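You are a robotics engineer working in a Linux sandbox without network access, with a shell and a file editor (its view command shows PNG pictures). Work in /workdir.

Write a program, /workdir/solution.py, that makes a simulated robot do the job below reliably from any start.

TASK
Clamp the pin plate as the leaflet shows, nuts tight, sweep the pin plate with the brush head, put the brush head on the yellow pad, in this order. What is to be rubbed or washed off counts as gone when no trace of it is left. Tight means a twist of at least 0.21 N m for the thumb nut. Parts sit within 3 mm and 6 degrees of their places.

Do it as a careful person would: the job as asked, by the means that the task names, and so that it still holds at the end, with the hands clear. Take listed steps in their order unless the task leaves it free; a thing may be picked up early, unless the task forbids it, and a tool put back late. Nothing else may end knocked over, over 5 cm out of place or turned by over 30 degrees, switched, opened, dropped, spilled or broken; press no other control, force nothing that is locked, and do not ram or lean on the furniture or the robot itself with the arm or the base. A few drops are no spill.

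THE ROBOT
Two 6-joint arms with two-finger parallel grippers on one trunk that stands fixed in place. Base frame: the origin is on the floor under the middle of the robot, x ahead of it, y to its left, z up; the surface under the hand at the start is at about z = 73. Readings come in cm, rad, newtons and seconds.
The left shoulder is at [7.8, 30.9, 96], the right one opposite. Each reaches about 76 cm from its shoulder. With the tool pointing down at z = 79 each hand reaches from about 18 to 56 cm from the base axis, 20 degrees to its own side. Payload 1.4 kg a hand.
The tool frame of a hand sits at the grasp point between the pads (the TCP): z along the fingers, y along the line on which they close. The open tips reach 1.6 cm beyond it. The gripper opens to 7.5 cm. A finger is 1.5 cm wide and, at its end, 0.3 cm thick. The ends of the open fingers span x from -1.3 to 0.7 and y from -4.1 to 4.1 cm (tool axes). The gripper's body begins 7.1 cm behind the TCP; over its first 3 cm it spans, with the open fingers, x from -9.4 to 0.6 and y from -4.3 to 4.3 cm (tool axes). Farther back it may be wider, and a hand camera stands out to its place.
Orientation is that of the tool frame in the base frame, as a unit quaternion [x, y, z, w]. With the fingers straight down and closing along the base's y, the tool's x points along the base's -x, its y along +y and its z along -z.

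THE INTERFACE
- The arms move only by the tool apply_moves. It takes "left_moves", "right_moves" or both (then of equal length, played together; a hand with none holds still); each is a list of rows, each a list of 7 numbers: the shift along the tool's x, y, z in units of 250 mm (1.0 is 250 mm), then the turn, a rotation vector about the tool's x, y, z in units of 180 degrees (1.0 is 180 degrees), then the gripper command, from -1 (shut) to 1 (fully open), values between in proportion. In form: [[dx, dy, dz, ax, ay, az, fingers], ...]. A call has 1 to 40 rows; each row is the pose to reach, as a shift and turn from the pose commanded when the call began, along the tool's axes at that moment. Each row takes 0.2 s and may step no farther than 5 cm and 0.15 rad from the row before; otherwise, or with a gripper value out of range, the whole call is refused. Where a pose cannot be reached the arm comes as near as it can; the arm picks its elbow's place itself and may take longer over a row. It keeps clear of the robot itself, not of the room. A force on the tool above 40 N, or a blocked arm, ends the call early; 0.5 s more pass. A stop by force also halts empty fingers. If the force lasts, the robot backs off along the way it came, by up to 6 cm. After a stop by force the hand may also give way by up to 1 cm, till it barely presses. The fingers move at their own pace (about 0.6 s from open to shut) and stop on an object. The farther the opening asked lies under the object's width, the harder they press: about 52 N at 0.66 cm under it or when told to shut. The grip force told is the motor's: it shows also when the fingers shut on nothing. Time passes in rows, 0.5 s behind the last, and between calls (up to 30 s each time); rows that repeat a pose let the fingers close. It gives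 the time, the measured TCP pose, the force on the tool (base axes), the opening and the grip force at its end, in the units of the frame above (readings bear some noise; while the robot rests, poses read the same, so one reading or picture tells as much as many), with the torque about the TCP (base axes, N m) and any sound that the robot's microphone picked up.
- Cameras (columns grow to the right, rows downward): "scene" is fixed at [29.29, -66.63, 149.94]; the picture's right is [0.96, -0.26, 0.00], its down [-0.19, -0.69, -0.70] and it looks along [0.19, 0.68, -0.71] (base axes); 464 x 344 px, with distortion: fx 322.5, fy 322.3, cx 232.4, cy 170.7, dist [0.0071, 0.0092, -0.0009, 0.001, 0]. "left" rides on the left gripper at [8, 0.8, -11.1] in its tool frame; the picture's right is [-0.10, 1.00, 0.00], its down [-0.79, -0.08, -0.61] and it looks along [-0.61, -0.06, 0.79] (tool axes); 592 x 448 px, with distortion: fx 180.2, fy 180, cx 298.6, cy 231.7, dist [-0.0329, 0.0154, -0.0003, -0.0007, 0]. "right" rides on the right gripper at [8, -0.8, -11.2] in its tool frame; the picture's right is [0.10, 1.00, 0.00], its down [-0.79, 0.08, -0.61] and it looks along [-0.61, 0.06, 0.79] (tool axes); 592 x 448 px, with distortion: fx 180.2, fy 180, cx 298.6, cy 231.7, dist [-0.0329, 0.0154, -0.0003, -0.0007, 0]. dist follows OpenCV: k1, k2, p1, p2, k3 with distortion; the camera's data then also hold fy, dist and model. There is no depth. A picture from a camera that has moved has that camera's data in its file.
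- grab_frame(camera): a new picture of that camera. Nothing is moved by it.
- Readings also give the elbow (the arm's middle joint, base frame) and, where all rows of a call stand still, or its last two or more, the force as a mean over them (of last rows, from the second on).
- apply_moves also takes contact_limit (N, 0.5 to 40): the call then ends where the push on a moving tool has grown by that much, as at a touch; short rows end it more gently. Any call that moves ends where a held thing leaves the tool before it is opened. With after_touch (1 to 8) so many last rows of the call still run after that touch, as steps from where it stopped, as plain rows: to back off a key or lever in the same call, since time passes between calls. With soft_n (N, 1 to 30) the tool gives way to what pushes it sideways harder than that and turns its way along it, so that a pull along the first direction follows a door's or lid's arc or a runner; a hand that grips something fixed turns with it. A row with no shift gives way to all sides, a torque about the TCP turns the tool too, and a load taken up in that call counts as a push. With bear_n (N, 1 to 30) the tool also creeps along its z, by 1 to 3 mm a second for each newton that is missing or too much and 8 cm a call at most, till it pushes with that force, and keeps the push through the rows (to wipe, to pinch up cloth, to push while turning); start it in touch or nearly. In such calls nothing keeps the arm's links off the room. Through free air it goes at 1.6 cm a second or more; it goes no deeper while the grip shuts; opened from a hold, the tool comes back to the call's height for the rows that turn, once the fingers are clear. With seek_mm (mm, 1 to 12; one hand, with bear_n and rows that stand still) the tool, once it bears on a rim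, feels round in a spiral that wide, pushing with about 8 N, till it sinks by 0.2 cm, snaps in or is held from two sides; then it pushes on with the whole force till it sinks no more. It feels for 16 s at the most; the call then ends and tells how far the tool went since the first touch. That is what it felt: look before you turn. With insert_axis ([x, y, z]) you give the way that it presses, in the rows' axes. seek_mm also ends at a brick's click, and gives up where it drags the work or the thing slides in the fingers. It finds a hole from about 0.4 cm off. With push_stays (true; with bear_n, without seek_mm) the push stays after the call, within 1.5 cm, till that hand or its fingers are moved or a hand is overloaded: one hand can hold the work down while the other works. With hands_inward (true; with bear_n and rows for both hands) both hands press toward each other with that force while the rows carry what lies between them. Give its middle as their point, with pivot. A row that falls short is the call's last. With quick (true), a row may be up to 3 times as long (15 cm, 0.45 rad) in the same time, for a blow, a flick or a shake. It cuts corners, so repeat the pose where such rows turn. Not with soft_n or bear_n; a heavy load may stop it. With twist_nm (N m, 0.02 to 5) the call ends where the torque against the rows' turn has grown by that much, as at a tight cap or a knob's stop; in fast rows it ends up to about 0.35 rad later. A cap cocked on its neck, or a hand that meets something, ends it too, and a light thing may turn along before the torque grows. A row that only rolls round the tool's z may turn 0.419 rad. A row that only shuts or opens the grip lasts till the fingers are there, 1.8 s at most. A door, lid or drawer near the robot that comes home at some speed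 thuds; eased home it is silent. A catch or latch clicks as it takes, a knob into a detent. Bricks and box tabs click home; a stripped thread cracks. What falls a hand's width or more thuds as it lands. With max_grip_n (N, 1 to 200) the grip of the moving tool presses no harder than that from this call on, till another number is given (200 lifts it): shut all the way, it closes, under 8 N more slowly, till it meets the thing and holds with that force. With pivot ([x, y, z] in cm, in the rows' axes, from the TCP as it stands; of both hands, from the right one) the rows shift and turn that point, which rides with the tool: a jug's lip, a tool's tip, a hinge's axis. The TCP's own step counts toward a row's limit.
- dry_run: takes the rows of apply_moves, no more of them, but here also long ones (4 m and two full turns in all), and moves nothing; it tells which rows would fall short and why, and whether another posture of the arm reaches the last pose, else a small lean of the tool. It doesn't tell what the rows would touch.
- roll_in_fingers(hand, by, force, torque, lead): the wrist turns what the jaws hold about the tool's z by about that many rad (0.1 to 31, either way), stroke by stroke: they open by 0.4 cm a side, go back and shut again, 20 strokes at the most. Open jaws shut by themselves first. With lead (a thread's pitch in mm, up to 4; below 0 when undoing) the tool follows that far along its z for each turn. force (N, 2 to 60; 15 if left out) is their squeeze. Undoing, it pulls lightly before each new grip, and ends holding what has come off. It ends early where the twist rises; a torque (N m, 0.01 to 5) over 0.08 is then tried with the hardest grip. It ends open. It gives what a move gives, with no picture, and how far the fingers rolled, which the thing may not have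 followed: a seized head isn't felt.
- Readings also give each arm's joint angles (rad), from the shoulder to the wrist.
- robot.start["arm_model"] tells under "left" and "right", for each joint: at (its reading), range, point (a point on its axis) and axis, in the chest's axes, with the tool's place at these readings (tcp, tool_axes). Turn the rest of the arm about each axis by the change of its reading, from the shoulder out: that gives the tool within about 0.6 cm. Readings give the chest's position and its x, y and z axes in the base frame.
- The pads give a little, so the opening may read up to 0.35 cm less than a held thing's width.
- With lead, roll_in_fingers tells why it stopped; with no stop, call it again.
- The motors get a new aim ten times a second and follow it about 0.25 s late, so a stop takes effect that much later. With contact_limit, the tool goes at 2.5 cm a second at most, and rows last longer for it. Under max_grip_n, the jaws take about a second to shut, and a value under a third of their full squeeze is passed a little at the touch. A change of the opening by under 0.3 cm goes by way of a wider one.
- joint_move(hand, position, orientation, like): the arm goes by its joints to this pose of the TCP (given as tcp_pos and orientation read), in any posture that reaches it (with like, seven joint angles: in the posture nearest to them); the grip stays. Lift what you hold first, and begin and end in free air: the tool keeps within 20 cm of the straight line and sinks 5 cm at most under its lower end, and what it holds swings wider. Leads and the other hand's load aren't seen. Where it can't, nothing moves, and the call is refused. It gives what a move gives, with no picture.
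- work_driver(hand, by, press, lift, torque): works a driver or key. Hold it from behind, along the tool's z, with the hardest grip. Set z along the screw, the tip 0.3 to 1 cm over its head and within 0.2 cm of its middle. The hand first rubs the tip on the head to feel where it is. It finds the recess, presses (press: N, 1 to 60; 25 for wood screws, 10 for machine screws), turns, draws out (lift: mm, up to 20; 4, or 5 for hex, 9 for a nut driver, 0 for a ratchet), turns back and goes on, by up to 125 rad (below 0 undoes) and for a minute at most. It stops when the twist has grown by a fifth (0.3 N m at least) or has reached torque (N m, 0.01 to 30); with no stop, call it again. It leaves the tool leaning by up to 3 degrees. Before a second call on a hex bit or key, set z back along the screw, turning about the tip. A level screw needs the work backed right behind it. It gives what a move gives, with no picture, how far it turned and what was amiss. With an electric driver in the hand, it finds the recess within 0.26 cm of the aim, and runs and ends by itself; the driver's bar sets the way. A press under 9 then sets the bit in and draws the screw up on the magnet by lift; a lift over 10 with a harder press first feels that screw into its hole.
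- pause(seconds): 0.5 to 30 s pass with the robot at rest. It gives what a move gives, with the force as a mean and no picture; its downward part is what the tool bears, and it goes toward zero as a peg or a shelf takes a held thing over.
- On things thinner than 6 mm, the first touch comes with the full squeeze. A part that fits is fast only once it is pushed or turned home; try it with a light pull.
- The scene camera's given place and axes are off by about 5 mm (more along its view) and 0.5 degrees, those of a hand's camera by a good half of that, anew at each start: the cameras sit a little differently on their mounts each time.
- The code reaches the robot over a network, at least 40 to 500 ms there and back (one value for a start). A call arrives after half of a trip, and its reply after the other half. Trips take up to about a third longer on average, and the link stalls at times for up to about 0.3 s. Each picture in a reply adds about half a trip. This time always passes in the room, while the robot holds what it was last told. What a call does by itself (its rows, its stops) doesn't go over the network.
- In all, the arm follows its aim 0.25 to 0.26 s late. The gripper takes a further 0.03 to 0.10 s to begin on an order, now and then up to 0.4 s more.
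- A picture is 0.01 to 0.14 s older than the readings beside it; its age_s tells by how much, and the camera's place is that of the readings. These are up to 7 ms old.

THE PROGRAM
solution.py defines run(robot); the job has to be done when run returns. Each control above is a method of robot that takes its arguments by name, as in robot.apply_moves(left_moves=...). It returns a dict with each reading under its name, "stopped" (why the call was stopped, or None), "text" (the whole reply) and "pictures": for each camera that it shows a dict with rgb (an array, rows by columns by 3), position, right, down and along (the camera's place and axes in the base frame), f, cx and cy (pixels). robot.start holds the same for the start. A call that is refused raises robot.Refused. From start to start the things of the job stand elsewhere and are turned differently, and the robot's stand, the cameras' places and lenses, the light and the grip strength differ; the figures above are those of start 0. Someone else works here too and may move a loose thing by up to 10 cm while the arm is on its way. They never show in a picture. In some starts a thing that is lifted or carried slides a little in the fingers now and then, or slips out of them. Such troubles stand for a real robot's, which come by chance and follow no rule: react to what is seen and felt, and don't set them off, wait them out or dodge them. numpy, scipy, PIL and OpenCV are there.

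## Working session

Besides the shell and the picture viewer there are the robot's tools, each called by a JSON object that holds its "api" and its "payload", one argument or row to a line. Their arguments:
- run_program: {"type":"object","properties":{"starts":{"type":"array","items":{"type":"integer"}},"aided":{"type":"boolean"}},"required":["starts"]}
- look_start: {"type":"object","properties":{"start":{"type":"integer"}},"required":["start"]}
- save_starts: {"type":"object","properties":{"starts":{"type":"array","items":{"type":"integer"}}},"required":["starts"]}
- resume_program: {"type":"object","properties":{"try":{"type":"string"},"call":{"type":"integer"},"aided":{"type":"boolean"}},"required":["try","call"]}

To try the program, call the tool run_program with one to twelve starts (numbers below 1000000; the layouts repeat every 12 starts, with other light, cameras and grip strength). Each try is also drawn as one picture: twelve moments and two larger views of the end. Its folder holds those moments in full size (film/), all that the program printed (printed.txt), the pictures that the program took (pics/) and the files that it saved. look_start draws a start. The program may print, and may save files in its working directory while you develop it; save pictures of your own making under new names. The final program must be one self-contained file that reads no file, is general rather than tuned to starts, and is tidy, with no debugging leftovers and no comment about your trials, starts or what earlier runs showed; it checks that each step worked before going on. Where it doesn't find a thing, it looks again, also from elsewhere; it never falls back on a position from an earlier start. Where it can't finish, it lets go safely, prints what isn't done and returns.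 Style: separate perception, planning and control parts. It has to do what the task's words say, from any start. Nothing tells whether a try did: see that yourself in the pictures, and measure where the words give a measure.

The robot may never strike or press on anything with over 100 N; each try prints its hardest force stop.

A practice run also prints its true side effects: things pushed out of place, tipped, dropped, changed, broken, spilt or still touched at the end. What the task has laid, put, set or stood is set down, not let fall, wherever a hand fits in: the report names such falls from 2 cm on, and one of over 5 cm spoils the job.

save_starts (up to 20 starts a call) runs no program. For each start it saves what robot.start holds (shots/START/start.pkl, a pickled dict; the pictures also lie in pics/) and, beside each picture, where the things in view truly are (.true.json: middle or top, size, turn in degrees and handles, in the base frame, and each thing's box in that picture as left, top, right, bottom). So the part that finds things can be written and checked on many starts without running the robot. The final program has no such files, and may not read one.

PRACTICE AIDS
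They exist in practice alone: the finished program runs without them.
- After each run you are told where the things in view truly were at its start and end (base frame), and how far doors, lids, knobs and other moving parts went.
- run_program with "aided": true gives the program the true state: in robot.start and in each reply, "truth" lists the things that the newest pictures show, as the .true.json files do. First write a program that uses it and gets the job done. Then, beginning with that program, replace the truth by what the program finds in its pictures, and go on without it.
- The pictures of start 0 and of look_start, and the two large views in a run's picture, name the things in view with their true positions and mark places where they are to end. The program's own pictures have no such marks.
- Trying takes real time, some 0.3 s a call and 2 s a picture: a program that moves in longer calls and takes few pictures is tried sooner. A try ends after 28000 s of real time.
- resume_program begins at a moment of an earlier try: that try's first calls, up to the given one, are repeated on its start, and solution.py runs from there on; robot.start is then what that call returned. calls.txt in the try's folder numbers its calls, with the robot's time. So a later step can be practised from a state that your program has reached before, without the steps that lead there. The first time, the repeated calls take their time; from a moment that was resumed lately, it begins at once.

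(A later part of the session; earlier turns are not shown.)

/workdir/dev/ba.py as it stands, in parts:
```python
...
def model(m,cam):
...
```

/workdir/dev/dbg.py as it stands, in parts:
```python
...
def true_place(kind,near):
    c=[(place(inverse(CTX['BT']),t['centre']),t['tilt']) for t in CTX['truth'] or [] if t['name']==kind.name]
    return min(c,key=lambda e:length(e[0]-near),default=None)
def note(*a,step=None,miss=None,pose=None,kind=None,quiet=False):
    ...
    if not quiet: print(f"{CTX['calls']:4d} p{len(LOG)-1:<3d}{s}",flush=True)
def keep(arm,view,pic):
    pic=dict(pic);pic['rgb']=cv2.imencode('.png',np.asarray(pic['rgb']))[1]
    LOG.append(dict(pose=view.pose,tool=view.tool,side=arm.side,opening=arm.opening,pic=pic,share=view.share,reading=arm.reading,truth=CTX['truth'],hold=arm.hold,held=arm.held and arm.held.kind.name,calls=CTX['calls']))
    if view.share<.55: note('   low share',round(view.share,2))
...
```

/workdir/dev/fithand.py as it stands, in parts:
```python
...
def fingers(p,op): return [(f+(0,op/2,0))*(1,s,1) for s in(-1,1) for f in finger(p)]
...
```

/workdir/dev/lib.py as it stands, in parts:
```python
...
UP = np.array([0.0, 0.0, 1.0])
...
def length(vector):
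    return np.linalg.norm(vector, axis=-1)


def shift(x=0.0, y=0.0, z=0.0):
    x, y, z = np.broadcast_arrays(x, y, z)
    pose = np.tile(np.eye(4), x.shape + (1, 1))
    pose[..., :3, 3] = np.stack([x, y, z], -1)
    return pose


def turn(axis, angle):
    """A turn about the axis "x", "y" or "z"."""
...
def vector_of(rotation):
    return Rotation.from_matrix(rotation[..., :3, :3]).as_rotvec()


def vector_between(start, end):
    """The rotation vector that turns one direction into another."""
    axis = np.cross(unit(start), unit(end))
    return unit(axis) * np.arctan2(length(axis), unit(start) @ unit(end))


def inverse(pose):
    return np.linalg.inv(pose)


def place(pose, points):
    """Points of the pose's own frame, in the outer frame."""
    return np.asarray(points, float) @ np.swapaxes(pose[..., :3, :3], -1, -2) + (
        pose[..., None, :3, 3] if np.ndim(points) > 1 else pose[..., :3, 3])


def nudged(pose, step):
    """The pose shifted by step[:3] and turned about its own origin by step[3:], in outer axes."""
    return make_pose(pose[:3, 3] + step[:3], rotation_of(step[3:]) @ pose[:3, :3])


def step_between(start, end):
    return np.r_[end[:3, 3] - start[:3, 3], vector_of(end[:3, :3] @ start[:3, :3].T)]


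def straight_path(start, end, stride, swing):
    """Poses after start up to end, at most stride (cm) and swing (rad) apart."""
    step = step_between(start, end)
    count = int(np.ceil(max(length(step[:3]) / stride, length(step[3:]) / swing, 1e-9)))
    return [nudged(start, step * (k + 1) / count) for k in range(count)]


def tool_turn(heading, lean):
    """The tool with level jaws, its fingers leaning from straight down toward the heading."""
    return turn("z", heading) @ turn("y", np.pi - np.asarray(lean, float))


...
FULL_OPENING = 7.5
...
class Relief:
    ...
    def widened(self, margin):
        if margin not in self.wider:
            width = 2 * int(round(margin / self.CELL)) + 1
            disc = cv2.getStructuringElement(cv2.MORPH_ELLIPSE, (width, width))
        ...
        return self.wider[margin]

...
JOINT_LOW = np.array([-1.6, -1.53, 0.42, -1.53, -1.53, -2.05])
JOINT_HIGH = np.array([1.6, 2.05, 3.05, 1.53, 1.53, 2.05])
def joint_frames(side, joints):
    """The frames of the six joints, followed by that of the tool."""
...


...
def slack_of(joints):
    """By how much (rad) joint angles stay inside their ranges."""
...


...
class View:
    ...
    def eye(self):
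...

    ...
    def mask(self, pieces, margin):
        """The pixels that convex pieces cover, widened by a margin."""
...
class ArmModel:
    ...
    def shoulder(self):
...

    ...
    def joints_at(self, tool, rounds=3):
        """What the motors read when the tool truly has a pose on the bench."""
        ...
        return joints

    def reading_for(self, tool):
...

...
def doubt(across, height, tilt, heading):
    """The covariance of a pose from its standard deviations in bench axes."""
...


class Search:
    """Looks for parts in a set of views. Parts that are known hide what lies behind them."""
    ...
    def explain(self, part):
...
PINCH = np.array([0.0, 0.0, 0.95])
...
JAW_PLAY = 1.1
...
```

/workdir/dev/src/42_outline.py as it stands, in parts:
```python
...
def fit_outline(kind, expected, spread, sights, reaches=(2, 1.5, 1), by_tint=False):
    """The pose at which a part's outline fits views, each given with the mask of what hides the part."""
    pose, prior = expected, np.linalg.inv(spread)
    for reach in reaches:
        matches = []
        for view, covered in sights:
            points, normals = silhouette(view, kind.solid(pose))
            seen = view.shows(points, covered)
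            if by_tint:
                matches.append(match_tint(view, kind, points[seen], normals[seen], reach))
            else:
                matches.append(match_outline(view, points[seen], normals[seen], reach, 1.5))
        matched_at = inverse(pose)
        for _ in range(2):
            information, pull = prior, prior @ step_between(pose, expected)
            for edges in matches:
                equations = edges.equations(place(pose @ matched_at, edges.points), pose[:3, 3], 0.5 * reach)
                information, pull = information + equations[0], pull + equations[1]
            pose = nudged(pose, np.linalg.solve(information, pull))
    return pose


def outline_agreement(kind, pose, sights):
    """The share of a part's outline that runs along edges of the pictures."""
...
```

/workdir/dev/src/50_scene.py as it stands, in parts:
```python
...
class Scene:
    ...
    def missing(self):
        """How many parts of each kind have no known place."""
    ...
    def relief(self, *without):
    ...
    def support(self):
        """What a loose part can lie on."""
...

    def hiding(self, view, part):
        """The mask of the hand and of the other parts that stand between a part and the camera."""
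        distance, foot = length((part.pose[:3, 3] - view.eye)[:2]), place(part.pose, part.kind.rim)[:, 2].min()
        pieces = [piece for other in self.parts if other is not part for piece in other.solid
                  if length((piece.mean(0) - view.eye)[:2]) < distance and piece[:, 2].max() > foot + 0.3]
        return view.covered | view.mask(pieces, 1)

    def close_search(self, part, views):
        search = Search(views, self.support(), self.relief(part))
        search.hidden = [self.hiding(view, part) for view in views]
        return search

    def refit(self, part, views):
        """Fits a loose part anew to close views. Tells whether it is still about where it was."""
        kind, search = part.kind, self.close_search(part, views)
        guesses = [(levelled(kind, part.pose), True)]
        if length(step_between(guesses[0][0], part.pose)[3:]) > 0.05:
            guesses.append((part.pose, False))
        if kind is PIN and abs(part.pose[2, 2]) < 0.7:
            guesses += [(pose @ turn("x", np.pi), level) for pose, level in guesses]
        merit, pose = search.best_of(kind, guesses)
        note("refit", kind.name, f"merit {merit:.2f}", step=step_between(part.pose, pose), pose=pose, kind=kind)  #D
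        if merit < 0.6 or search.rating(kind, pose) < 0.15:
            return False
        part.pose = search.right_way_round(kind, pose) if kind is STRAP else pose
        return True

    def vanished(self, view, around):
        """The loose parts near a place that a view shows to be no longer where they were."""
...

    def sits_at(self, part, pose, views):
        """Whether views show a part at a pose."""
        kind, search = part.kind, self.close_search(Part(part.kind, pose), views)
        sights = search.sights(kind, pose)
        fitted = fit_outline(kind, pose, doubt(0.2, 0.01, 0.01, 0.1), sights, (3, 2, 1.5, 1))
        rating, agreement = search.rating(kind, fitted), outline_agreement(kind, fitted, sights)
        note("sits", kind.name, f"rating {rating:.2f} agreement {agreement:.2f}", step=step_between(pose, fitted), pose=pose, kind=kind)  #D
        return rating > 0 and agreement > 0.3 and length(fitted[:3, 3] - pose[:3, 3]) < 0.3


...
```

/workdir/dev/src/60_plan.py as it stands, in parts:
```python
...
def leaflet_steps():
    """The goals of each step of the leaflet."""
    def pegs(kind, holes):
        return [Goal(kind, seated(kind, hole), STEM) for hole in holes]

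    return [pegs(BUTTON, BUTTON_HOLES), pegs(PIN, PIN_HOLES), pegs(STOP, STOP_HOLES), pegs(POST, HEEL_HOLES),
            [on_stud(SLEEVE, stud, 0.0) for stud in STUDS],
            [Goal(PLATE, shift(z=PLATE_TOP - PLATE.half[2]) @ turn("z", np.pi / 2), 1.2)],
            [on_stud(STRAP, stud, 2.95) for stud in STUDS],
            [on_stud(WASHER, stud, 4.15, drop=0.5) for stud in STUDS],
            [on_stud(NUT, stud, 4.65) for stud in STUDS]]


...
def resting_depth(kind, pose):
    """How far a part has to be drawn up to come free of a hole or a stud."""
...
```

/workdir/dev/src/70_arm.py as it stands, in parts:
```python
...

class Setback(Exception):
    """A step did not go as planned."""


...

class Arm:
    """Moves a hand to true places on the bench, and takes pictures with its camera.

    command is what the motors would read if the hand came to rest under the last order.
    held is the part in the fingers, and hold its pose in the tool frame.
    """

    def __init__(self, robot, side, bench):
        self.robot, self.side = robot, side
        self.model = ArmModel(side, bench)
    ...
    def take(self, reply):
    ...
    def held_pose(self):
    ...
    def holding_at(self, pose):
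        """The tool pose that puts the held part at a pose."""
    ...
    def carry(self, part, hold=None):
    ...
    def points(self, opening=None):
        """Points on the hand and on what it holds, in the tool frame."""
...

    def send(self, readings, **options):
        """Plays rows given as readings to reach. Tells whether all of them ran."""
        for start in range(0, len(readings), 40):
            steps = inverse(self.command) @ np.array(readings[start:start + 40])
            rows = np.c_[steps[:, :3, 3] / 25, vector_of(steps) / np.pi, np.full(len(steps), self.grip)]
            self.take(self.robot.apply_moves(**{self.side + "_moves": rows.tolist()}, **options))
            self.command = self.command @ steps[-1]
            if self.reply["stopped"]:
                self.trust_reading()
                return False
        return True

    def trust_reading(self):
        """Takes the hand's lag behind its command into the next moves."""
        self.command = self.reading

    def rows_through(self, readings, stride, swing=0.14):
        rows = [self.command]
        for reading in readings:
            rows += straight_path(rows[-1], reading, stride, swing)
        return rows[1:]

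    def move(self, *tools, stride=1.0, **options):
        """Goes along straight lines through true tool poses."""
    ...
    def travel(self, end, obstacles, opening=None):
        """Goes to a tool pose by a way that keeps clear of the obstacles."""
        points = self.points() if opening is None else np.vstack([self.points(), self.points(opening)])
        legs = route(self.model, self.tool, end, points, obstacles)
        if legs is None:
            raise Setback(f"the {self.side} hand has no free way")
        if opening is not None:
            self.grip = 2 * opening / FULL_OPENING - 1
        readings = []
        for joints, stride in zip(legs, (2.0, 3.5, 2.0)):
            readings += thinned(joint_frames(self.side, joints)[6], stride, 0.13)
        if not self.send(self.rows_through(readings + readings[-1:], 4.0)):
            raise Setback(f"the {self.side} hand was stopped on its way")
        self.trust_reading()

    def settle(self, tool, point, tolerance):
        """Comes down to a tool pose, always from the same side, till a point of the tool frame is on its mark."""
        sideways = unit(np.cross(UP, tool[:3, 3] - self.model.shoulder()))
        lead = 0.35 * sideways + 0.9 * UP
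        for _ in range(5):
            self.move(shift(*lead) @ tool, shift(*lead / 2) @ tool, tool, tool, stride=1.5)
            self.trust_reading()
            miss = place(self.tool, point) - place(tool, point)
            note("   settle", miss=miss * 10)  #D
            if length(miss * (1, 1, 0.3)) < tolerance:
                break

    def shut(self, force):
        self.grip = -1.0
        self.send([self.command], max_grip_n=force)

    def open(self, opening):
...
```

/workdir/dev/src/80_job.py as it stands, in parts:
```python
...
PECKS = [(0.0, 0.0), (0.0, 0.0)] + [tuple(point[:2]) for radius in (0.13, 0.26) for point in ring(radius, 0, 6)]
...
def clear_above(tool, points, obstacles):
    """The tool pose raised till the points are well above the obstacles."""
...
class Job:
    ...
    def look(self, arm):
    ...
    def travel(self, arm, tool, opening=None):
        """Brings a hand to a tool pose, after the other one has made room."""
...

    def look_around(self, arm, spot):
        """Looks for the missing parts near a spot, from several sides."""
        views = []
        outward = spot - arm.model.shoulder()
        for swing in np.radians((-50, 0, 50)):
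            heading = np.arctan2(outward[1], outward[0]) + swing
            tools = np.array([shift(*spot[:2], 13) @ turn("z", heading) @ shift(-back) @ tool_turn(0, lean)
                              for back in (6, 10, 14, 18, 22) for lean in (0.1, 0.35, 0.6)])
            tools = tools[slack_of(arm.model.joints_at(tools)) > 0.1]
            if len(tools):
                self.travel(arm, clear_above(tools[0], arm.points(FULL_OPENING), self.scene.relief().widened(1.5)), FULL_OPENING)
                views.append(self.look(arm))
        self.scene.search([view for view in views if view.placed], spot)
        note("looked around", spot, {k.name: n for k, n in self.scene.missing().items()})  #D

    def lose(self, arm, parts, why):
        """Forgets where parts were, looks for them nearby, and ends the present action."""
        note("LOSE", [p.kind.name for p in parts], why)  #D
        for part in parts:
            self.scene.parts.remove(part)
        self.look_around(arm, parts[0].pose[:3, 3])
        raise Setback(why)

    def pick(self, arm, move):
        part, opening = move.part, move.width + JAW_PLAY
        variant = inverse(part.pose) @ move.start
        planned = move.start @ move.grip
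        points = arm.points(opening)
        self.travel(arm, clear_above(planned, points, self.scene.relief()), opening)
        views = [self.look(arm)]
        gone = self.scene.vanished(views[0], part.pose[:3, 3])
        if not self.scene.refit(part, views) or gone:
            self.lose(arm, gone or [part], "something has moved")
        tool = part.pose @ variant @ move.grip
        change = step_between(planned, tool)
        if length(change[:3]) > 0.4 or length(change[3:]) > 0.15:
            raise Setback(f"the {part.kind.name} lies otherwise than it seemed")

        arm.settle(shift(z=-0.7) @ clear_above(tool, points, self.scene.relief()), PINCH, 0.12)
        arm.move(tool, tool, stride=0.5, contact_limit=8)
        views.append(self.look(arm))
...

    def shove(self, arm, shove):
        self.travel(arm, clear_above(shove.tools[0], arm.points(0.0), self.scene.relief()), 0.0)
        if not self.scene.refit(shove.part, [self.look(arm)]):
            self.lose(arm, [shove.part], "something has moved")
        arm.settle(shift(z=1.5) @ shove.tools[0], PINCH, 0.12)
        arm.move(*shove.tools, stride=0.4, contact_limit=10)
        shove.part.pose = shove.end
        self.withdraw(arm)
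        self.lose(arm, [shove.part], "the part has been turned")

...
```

```bash
cd /workdir/dev; python - <<'E'
def sub(f,a,b,n=1):
    s=open(f).read()
    assert s.count(a)>=1,(f,a)
    open(f,'w').write(s.replace(a,b) if n==0 else s.replace(a,b,n))
def between(f,a,b,new):
    s=open(f).read();i=s.index(a);j=s.index(b,i) if b else len(s)
    open(f,'w').write(s[:i]+new+s[j:])
open('ed.py','w').write('''def sub(f,a,b,n=1):
    f='/workdir/dev/'+f;s=open(f).read()
    assert s.count(a)>=1,(f,a)
    assert n==0 or s.count(a)==1,('several',f,a)
    open(f,'w').write(s.replace(a,b))
def between(f,a,b,new):
    f='/workdir/dev/'+f;s=open(f).read();i=s.index(a);j=s.index(b,i) if b else len(s)
    open(f,'w').write(s[:i]+new+s[j:])
''')
sub('src/42_outline.py','''            pose = nudged(pose, np.linalg.solve(information, pull))
    return pose
''','''            pose = nudged(pose, np.linalg.solve(information, pull))
        if kind.round:
            pose = nudged(expected, np.r_[(pose - expected)[:3, 3], vector_between(expected[:3, 2], pose[:3, 2])])
    return pose
''')
between('src/70_arm.py','    def send(','    def rows_through','''    def send(self, readings, **options):
        """Plays rows given as readings to reach. Tells whether all of them ran."""
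        for start in range(0, len(readings), 40):
            way = np.array([self.command, *readings[start:start + 40]])
            steps = inverse(self.command) @ way[1:]
            rows = np.c_[steps[:, :3, 3] / 25, vector_of(steps) / np.pi, np.full(len(steps), self.grip)]
            self.take(self.robot.apply_moves(**{self.side + "_moves": rows.tolist()}, **options))
            if self.reply["stopped"]:
                self.command = nearest_on(way, self.reading)
                self.drop_lag()
                return False
            self.command = way[-1]
        return True

    def drop_lag(self):
        """Takes into the next moves as much of the hand's lag as the joints' friction cannot explain."""
        lag = step_between(self.command, self.reading)
        self.command = nudged(self.command, lag - np.clip(lag, -FRICTION_LAG, FRICTION_LAG))

''')
sub('src/70_arm.py','''class Setback(Exception):''','''FRICTION_LAG = np.array([0.15, 0.15, 0.2, 0.01, 0.01, 0.01])


class Setback(Exception):''')
sub('src/70_arm.py','''class Arm:
''','''def nearest_on(way, pose):
    """The pose on a way through poses that is most like the given one."""
    poses = [way[0]] + [step for pair in zip(way, way[1:]) for step in straight_path(*pair, 0.05, 0.01)]
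    return min(poses, key=lambda step: length(step_between(step, pose) * (1, 1, 1, 5, 5, 5)))


class Arm:
''')
between('src/70_arm.py','''            raise Setback(f"the {self.side} hand was stopped on its way")''','    def shut(','''            raise Setback(f"the {self.side} hand was stopped on its way")
        self.drop_lag()

    def settle(self, tool, point, tolerance, **options):
        """Comes down to a tool pose till a point of the tool frame is on its mark. Tells whether nothing stopped it."""
        for _ in range(4):
            above = self.model.reading_for(shift(z=[1.0, 0.0]) @ tool)
            rows = self.rows_through(above[:1], 1.2) + straight_path(*above, 0.35, 1.0)
            if not self.send(rows, **options):
                return False
            miss = place(self.tool, point) - place(tool, point)
            note("   settle", miss=miss * 10)  #D
            self.command = shift(*0.7 * (self.reading - self.command)[:3, 3]) @ self.command
            if length(miss * (1, 1, 0.6)) < tolerance:
                break
        return True

''')
between('src/50_scene.py','    def hiding(','    def refit(','''    def close_search(self, part, views):
        """A search in which the hand and the other parts hide what they stand in front of."""
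        search = Search(views, self.support(), self.relief(part))
        foot = place(part.pose, part.kind.rim)[:, 2].min()
        others = [piece for other in self.parts if other is not part for piece in other.solid if piece[:, 2].max() > foot + 0.3]
        for view, hidden in zip(views, search.hidden):
            distance = length((part.pose[:3, 3] - view.eye)[:2])
            hidden |= view.mask([piece for piece in others if length((piece.mean(0) - view.eye)[:2]) < distance], 1)
        return search

''')
between('src/50_scene.py','    def sits_at(',None,'''    def shown(self, part, views):
        """Whether views show a part where it is thought to be."""
        kind, pose, search = part.kind, part.pose, self.close_search(part, views)
        sights = search.sights(kind, pose)
        fitted = fit_outline(kind, pose, doubt(0.2, 0.01, 0.01, 0.1), sights, (3, 2, 1.5, 1))
        rating, agreement = search.rating(kind, fitted), outline_agreement(kind, fitted, sights)
        note("sits", kind.name, f"rating {rating:.2f} agreement {agreement:.2f}", step=step_between(pose, fitted), pose=pose, kind=kind)  #D
        return rating > 0 and agreement > 0.3 and length(fitted[:3, 3] - pose[:3, 3]) < 0.3


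def fit_in_hand(kind, hold, view, height_known):
    """Where a part lies in the fingers, given where it was thought to, and how well that fits the view."""
    sights = [(view, view.covered)]
    axes = np.kron(np.eye(2), view.tool[:3, :3])
    fits = []
    for slide, swing, reaches, price in ((0.08, 0.02, (), 0.0), (0.4, 0.1, (12, 7, 4), 0.15)):
        spread = axes @ np.diag(np.square((slide, 0.03, slide, 0.015, swing, 0.015))) @ axes.T
        if height_known:
            spread -= np.outer(spread[2], spread[2]) / (spread[2, 2] + 0.05 ** 2)
        pose = fit_outline(kind, view.tool @ hold, spread, sights, reaches, by_tint=True)
        pose = fit_outline(kind, pose, spread, sights, (2.5, 1.5, 1))
        fits.append((outline_agreement(kind, pose, sights) - price, inverse(view.tool) @ pose))
        note("  in hand", f"{fits[-1][0]:.2f}", step=step_between(hold, fits[-1][1]), pose=pose, kind=kind)  #D
    note_hold(kind, view.tool, hold)  #D
    return max(fits, key=first)[::-1]


''')
sub('src/60_plan.py','turn("z", np.pi / 2), 1.2)]','turn("z", np.pi / 2), 1.5)]')
between('src/80_job.py','    def look_around(','    def shove(','''    def look_around(self, arm, spot):
        """Views of a spot from several sides."""
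        views = []
        outward = spot - arm.model.shoulder()
        for swing in np.radians((-50, 0, 50)):
            heading = np.arctan2(outward[1], outward[0]) + swing
            tools = np.array([shift(*spot[:2], 13) @ turn("z", heading) @ shift(-back) @ tool_turn(0, lean)
                              for back in (6, 10, 14, 18, 22) for lean in (0.1, 0.35, 0.6)])
            tools = tools[slack_of(arm.model.joints_at(tools)) > 0.1]
            if len(tools):
                self.travel(arm, clear_above(tools[0], arm.points(FULL_OPENING), self.scene.relief().widened(1.5)), FULL_OPENING)
                views.append(self.look(arm))
        return [view for view in views if view.placed]

    def lose(self, arm, parts, why, views=None):
        """Forgets where parts were, looks for them nearby, and ends the present action."""
        note("LOSE", [p.kind.name for p in parts], why)  #D
        spot = parts[0].pose[:3, 3]
        for part in parts:
            self.scene.parts.remove(part)
        self.scene.search(views or self.look_around(arm, spot), spot)
        note("looked around", spot, {k.name: n for k, n in self.scene.missing().items()})  #D
        raise Setback(why)

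    def pick(self, arm, move):
        part, opening = move.part, move.width + JAW_PLAY
        variant = inverse(part.pose) @ move.start
        planned = move.start @ move.grip
        self.travel(arm, clear_above(planned, arm.points(opening), self.scene.relief()), opening)
        views = [self.look(arm)]
        gone = self.scene.vanished(views[0], part.pose[:3, 3])
        if not self.scene.refit(part, views) or gone:
            self.lose(arm, gone or [part], "something has moved")
        tool = part.pose @ variant @ move.grip
        change = step_between(planned, tool)
        if length(change[:3]) > 0.4 or length(change[3:]) > 0.15:
            raise Setback(f"the {part.kind.name} lies otherwise than it seemed")

        arm.settle(shift(z=-0.7) @ clear_above(tool, arm.points(opening), self.scene.relief()), PINCH, 0.2)
        arm.settle(tool, PINCH, 0.18, contact_limit=10)
        views.append(self.look(arm))
        if not self.scene.refit(part, views):
            self.withdraw(arm)
            self.lose(arm, [part], f"the {part.kind.name} is not between the fingers")
        tool = part.pose @ variant @ move.grip
        note("at grasp", step=step_between(tool, arm.tool))  #D
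        if length(place(tool, PINCH) - place(arm.tool, PINCH)) > 0.22:
            arm.settle(tool, PINCH, 0.18, contact_limit=10)
            note("corrected", step=step_between(tool, arm.tool))  #D

        hold = inverse(move.grip)
        slide = step_between(hold, inverse(arm.tool) @ part.pose @ variant)
        arm.shut(50 if part.kind.mass > 0.05 else 30)
        note("shut", arm.opening, move.width)  #D
        if abs(arm.opening + 0.1 - move.width) > 0.45 or length(slide[:3]) > 0.6:
            arm.open(opening)
            self.withdraw(arm)
            self.lose(arm, [part], f"the fingers did not shut on the {part.kind.name}")
        arm.carry(part, nudged(hold, slide * (1, 0, 1, 0, 1, 0)))
        note_hold(part.kind, arm.look().tool, arm.hold)  #D
        arm.move(shift(z=resting_depth(part.kind, part.pose) + 1.5) @ arm.tool, stride=0.8)

    def withdraw(self, arm):
        """Draws the hand straight up."""
        tool = arm.tool
        tools = straight_path(tool, clear_above(tool, arm.points(), self.scene.relief(arm.held)), 1.0, 1.0)
        joints = np.clip(arm.model.joints_at(np.array(tools + tools[-1:])), JOINT_LOW, JOINT_HIGH)
        arm.send(arm.rows_through(joint_frames(arm.side, joints)[6], 1.5))
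        arm.drop_lag()

    def check_grip(self, arm, width):
        """Ends the present action if the part is no longer between the fingers."""
        if arm.opening < width - 0.5:
            part = arm.held
            part.pose = arm.held_pose
            arm.carry(None)
            self.lose(arm, [part], f"the {part.kind.name} slipped out of the fingers")

    def bring_down(self, arm, pose, depth):
        """Lowers the held part toward a pose till it bears. Returns how far above the pose it stays."""
        def left():
            return arm.held_pose[2, 3] - pose[2, 3]

        slow = np.arange(0.15, -0.7, -0.15)
        heights = np.r_[depth + slow[depth + slow > 0.3], np.arange(depth - 1.0, 0.3, -0.45), slow]
        arm.send(list(arm.model.reading_for(arm.holding_at(shift(z=heights) @ pose))), contact_limit=6)
        note("lowered", f"left {left():.2f}", bool(arm.reply["stopped"]), arm.reply[arm.side + "_force"], step=step_between(pose, arm.held_pose))  #D
        for _ in range(3):
            before = left()
            if not 0.25 < before < depth - 0.4:
                break
            heights = np.arange(before, -0.5, -0.15)
            rocking = turn("z", np.arange(len(heights)) * 1.2) @ turn("x", 0.02) @ turn("z", np.arange(len(heights)) * -1.2)
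            middle = shift(*pose[:3, 3])
            poses = shift(z=heights) @ middle @ rocking @ inverse(middle) @ pose
            arm.send(arm.rows_through(arm.model.reading_for(arm.holding_at(poses)), 1.0), contact_limit=14)
            note("rocked", f"left {left():.2f}", bool(arm.reply["stopped"]), arm.reply[arm.side + "_force"], step=step_between(pose, arm.held_pose))  #D
            if left() > before - 0.1:
                break
        return left()

    def lower(self, arm, move):
        """Tries till the held part has gone into its place."""
        kind, pose, depth = arm.held.kind, move.end, move.target.depth
        hold, height_known = arm.hold, False
        for peck in PECKS:
            self.check_grip(arm, move.width)
            arm.hold, _ = fit_in_hand(kind, hold, self.look(arm), height_known)
            aim = shift(*peck) @ pose
            tip = place(arm.hold @ inverse(pose), pose[:3, 3] - kind.half[2] * UP)
            arm.settle(arm.holding_at(shift(z=depth + 0.35) @ aim), tip, 0.09 if depth else 0.25)
            left = self.bring_down(arm, aim, depth)
            self.check_grip(arm, move.width)
            if left < 0.55:
                return
            height_known = abs(left - depth) < 0.6
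            if height_known:
                hold = arm.hold = inverse(arm.tool) @ shift(z=depth - left) @ arm.held_pose
            arm.move(arm.holding_at(shift(z=depth + 1.3) @ aim), stride=0.8)
        raise Setback(f"the {kind.name} does not go into its place")

    def put(self, arm, move):
        part, site, goal = move.part, move.target, move.goal
        entry = arm.holding_at(shift(z=site.depth + 0.3) @ move.end)
        try:
            self.check_grip(arm, move.width)
            self.travel(arm, clear_above(entry, arm.points(), self.scene.relief(part)))
        except Setback:
            if arm.held:
                arm.wait()
                self.check_grip(arm, move.width)
            raise
        self.lower(arm, move)
        arm.open(move.width + JAW_PLAY)
        arm.carry(None)
        part.pose = goal.pose if goal else site.pose
        self.withdraw(arm)
        views = [self.look(arm)]
        if not goal:
            if not self.scene.refit(part, views):
                self.lose(arm, [part], f"the {part.kind.name} is not where it was put")
            return
        if not self.scene.shown(part, views):
            views = self.look_around(arm, part.pose[:3, 3])
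            if not self.scene.shown(part, views):
                self.lose(arm, [part], f"the {part.kind.name} is not in its place", views)
        part.fitted, goal.part = True, part

''')
sub('src/70_arm.py','''    def shut(self, force):''','''    def wait(self):
        self.take(self.robot.pause(seconds=0.8))

    def shut(self, force):''')
sub('dbg.py','def keep(','''def note_hold(kind,tool,hold):
    T=tool@hold;t=true_place(kind,T[:3,3])
    if t is not None: note('  true hold, tool axes mm',(tool[:3,:3].T@(t[0]-T[:3,3])*10).round(1),'tilt',t[1],'gravity',(-tool[2,:3]).round(1))
def keep(''')
E
./mk.sh e5.py; python -c "import lib"; cat e5.py
```

```text
def run(robot):
    try:
        job=make_job(robot)
        for goals in open_steps(job)[:8]: job.fill(goals)
    except Exception: traceback.print_exc(file=__import__('sys').stdout)
    finally: dump()
```

{"api": "run_program", "payload": {
  "starts": [9,4],
  "aided": true
}}

```text
start 9: the program ran to its end; ended at 1821 s after 928 calls; force stops 0; side effects: none; picture: runs/017_start9/film.png
truly, at the start (base frame, cm): locating pin middle [50.6, 38.7, 75.6], turned 128.0 degrees; locating pin middle [59.1, 18.3, 75.6], turned -39.0 degrees; rest button middle [64.9, 10.7, 74.2], turned -11.0 degrees; rest button middle [54.3, 40.0, 75.0], turned 86.0 degrees; stop pin middle [44.4, 43.3, 75.7], turned 134.0 degrees; stop pin middle [61.6, 34.2, 74.9], turned -2.0 degrees; pin plate middle [56.5, -24.8, 74.7], turned -90.0 degrees; heel post middle [66.7, 7.1, 75.5], turned -89.0 degrees; buffer sleeve middle [58.0, -9.7, 75.1], turned -164.0 degrees; strap clamp middle [43.1, -20.4, 74.4], turned 90.0 degrees; thick washer middle [37.4, -19.0, 74.8], turned -90.0 degrees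; heel post middle [60.4, -4.9, 76.3], turned -48.0 degrees; buffer sleeve middle [65.0, -19.2, 74.3], turned 178.0 degrees; strap clamp middle [43.1, -33.1, 74.4], turned -90.0 degrees; thick washer middle [37.4, -24.5, 74.8], turned -90.0 degrees; thumb nut middle [37.4, -30.0, 74.6], turned -90.0 degrees
truly, at the end (base frame, cm): locating pin middle [45.8, 7.8, 77.4], turned 94.0 degrees; rest button middle [45.8, -3.8, 76.8], turned -21.0 degrees; stop pin middle [51.2, 4.8, 77.5], turned 79.0 degrees; stop pin middle [51.2, -0.8, 77.5], turned -40.0 degrees; pin plate middle [47.4, 2.0, 78.9], turned -90.0 degrees; heel post middle [47.3, 15.4, 78.1], turned -128.0 degrees; buffer sleeve middle [47.4, -8.2, 78.1], turned -79.0 degrees; strap clamp middle [47.4, 12.7, 80.4], turned 90.0 degrees; thick washer middle [47.4, -8.1, 81.8], turned -76.0 degrees; heel post middle [47.3, -11.4, 78.1], turned -16.0 degrees; buffer sleeve middle [47.3, 12.2, 78.1], turned -142.0 degrees; strap clamp middle [47.3, -8.8, 80.4], turned -90.0 degrees; thick washer middle [47.3, -8.2, 81.3], turned -71.0 degrees; thumb nut middle [37.4, -30.0, 74.6], turned -90.0 degrees; thumb nut middle [58.5, -39.0, 74.6], turned 71.0 degrees; brush head middle [54.1, 29.6, 78.3], turned 25.0 degrees
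 thick washer merit 0.87 mm [ 0.   0.1 -0.3] deg [-0.7 -5.5  0.3] at [ -9.9 -26.5   1.5] tilt 36
 789 p291   settle [ 0.  -0.3  1. ]
 790 p291   settle [-0.2 -0.2  0.9]
 791 p292refit thick washer merit 0.74 mm [-0.3 -0.  -1.1] deg [ 0.  -9.8 -0.2] at [ -9.9 -26.5   1.4] tilt 26
 791 p292at grasp mm [2.1 0.1 1.7] deg [-0.   9.9  0.2]
 792 p292shut 1.5 2.24
 794 p292LOSE ['thick washer'] the fingers did not shut on the thick washer
 800 p295looked around [ -9.9  -26.46   1.44] {'thick washer': 1}
 800 p295SETBACK the fingers did not shut on the thick washer
 829 p309found thick washer 0.74 at [-10.  -26.6   1.6] tilt 25
 829 p309== t=1611 real=2412 thick washer right 3.1 [-10.  -26.6   1.6] lean 15 hd  -19 pit -15 jaw   3 -> [  0.  -10.2   8.7] lean 10 hd   30 pit  10 jaw   0 
 832 p310refit thick washer merit 0.79 mm [ 0.8  1.3 -0.4] deg [-7.4 17.2  6. ] at [ -9.9 -26.5   1.5] tilt 41
 832 p310SETBACK the thick washer lies otherwise than it seemed
 861 p324found thick washer 0.74 at [ -9.9 -26.5   1.5] tilt 41
 861 p324== t=1676 real=2506 thick washer right 3.2 [ -9.9 -26.5   1.5] lean  1 hd   -0 pit  -1 jaw   0 -> [  0.  -10.2   8.7] lean 40 hd   30 pit  40 jaw   0 
 864 p325refit thick washer merit 0.77 mm [-0.9  0.3 -0.3] deg [ -1.6 -13.8   1. ] at [-10.  -26.5   1.5] tilt 27
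 864 p325SETBACK the thick washer lies otherwise than it seemed
 893 p339found thick washer 0.74 at [-10.  -26.5   1.5] tilt 27
 893 p339== t=1740 real=2591 thick washer right 2.7 [-10.  -26.5   1.5] lean  7 hd    1 pit  -7 jaw  -1 -> [  0.  -10.2   8.7] lean 20 hd   30 pit  20 jaw   0 
 896 p340refit thick washer merit 0.83 mm [ 1.4 -0.5 -0.4] deg [-0.  11.1 -0.2] at [ -9.8 -26.5   1.4] tilt 38
 896 p340SETBACK the thick washer lies otherwise than it seemed
 925 p354found thick washer 0.74 at [ -9.8 -26.5   1.4] tilt 38
 925 p354== t=1805 real=2684 thick washer right 3.2 [ -9.8 -26.5   1.4] lean  2 hd    1 pit   2 jaw  -1 -> [  0.  -10.2   8.7] lean 40 hd   30 pit  40 jaw   0 
 928 p355refit thick washer merit 0.76 mm [-1.1  0.8 -0.3] deg [  0.4 -11.1   0.1] at [-10.  -26.5   1.4] tilt 27
 928 p355SETBACK the thick washer lies otherwise than it seemed
Traceback (most recent call last):
  File "solution.py", line 2152, in run
    for goals in open_steps(job)[:8]: job.fill(goals)
                                      ~~~~~~~~^^^^^^^
  File "solution.py", line 2078, in fill
    raise Setback(f"a {kind.name} could not be fitted")
<run_path>.Setback: a thick washer could not be fitted

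start 4: the program ran to its end; ended at 182 s after 117 calls; force stops 0; side effects: jig rest1 is still touched; picture: runs/017_start4/film.png
truly, at the start (base frame, cm): locating pin middle [60.5, 11.3, 75.6], turned 172.0 degrees; locating pin middle [65.7, 18.2, 74.8], turned 68.0 degrees; rest button middle [58.5, 15.9, 75.0], turned -71.0 degrees; rest button middle [51.0, 43.3, 75.0], turned -36.0 degrees; stop pin middle [40.9, 42.7, 75.7], turned -35.0 degrees; stop pin middle [59.1, -0.2, 75.7], turned -124.0 degrees; pin plate middle [56.5, -24.8, 74.7], turned -90.0 degrees; heel post middle [48.1, -27.4, 76.3], turned -95.0 degrees; buffer sleeve middle [66.1, -8.7, 74.3], turned 121.0 degrees; strap clamp middle [43.1, -20.4, 74.4], turned 90.0 degrees; thick washer middle [37.4, -19.0, 74.8], turned -90.0 degrees; heel post middle [65.1, -27.1, 75.5], turned -54.0 degrees; buffer sleeve middle [48.8, -39.1, 75.1], turned 120.0 degrees; strap clamp middle [43.1, -33.1, 74.4], turned -90.0 degrees; thick washer middle [37.4, -24.5, 74.8], turned -90.0 degrees; thumb nut middle [37.4, -30.0, 74.6], turned -90.0 degrees
truly, at the end (base frame, cm): locating pin middle [60.5, 11.3, 75.6], turned 172.0 degrees; locating pin middle [65.7, 18.2, 74.8], turned 68.0 degrees; rest button middle [58.5, 15.9, 75.0], turned -71.0 degrees; rest button middle [48.8, 7.6, 78.8], turned -92.0 degrees; stop pin middle [40.9, 42.7, 75.7], turned -35.0 degrees; stop pin middle [59.1, -0.2, 75.7], turned -124.0 degrees; pin plate middle [56.5, -24.8, 74.7], turned -90.0 degrees; heel post middle [48.1, -27.4, 76.3], turned -95.0 degrees; buffer sleeve middle [66.1, -8.7, 74.3], turned 121.0 degrees; strap clamp middle [43.1, -20.4, 74.4], turned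 90.0 degrees; thick washer middle [37.4, -19.0, 74.8], turned -90.0 degrees; heel post middle [65.1, -27.1, 75.5], turned -54.0 degrees; buffer sleeve middle [48.8, -39.1, 75.1], turned 120.0 degrees; strap clamp middle [43.1, -33.1, 74.4], turned -90.0 degrees; thick washer middle [37.4, -24.5, 74.8], turned -90.0 degrees; thumb nut middle [37.4, -30.0, 74.6], turned -90.0 degrees
1.8 -1.3  1. ] true tilt 36
  99 p29   in hand 0.27 mm [ 4.1  0.1 -0.4] deg [ 0.1 24.3  0.7] at [1.2 6.3 5.9] tilt 24 | err mm [-1.7  0.8  1.1] true tilt 36
  99 p29   true hold, tool axes mm [2.3 0.2 0.8] tilt 36 gravity [ 0.1 -0.   1. ]
 100 p29    settle [ 0.2 -0.2  0.2]
 101 p29 lowered left 1.21 True [-1.5, -0.4, 1.5] mm [ 0.1  0.2 12.1] deg [-0.6 -0.3 -0.1]
 103 p30   in hand 0.41 mm [0.1 0.  0. ] deg [ 0.1  0.  -0. ] at [1.4 6.1 6. ] tilt 1 | err mm [ 1.3 -1.9  1.9] true tilt 36
 103 p30   in hand 0.27 mm [ 4.3  0.1 -0.4] deg [ 0.2 22.6  0.7] at [1.1 6.3 6. ] tilt 22 | err mm [-2.4  0.2  2. ] true tilt 36
 103 p30   true hold, tool axes mm [2.3 1.  1.8] tilt 36 gravity [ 0.1 -0.   1. ]
 104 p30    settle [-0.6  1.6  0.5]
 105 p30    settle [ 0.6 -0.5  0.3]
 106 p30 lowered left 1.24 True [-0.4, 1.0, 1.5] mm [-0.5  0.4 12.4] deg [-0.4  0.1 -0.2]
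 108 p31   in hand 0.38 mm [0. 0. 0.] deg [0.1 0.3 0. ] at [1.3 5.9 5.9] tilt 1 | err mm [ 1.3 -1.1  1.1] true tilt 36
 108 p31   in hand 0.19 mm [ 3.3  0.2 -0.1] deg [0.1 9.9 0.3] at [1.1 6.1 5.9] tilt 9 | err mm [-1.4  0.8  1. ] true tilt 36
 108 p31   true hold, tool axes mm [1.8 0.2 1. ] tilt 36 gravity [ 0.1 -0.   1. ]
 109 p31    settle [-0.  -0.1  0.3]
 110 p31 lowered left 1.23 True [1.7, -1.0, 1.7] mm [-0.1  0.5 12.3] deg [-0.5 -0.1 -0.3]
 112 p32   in hand 0.31 mm [-0.1 -0.  -0. ] deg [0.1 0.1 0. ] at [1.5 5.5 6.1] tilt 1 | err mm [ 1.9 -1.8  1.8] true tilt 36
 112 p32   in hand 0.26 mm [ 3.2  0.2 -0.1] deg [0.1 5.3 0.2] at [1.2 5.7 6.1] tilt 5 | err mm [-0.8  0.1  1.6] true tilt 36
 112 p32   true hold, tool axes mm [2.6 0.5 1.6] tilt 36 gravity [ 0.1 -0.   1. ]
 113 p32    settle [-1.3  0.3 -2.5]
 114 p32    settle [ 0.5 -0.5  1.9]
 115 p32    settle [0.4 0.2 0.7]
 116 p32 lowered left 1.28 True [-0.8, 0.1, 2.6] mm [ 0.2 -0.4 12.8] deg [-0.6 -0.3 -0.2]
 117 p32 SETBACK the rest button does not go into its place
Traceback (most recent call last):
  File "solution.py", line 2152, in run
    for goals in open_steps(job)[:8]: job.fill(goals)
                                      ~~~~~~~~^^^^^^^
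  File "solution.py", line 2077, in fill
    raise setback
  File "solution.py", line 2073, in fill
    self.put(arm, action)
    ~~~~~~~~^^^^^^^^^^^^^
  File "solution.py", line 2026, in put
    self.lower(arm, move)
    ~~~~~~~~~~^^^^^^^^^^^
  File "solution.py", line 2013, in lower
    raise Setback(f"the {kind.name} does not go into its place")
<run_path>.Setback: the rest button does not go into its place
```

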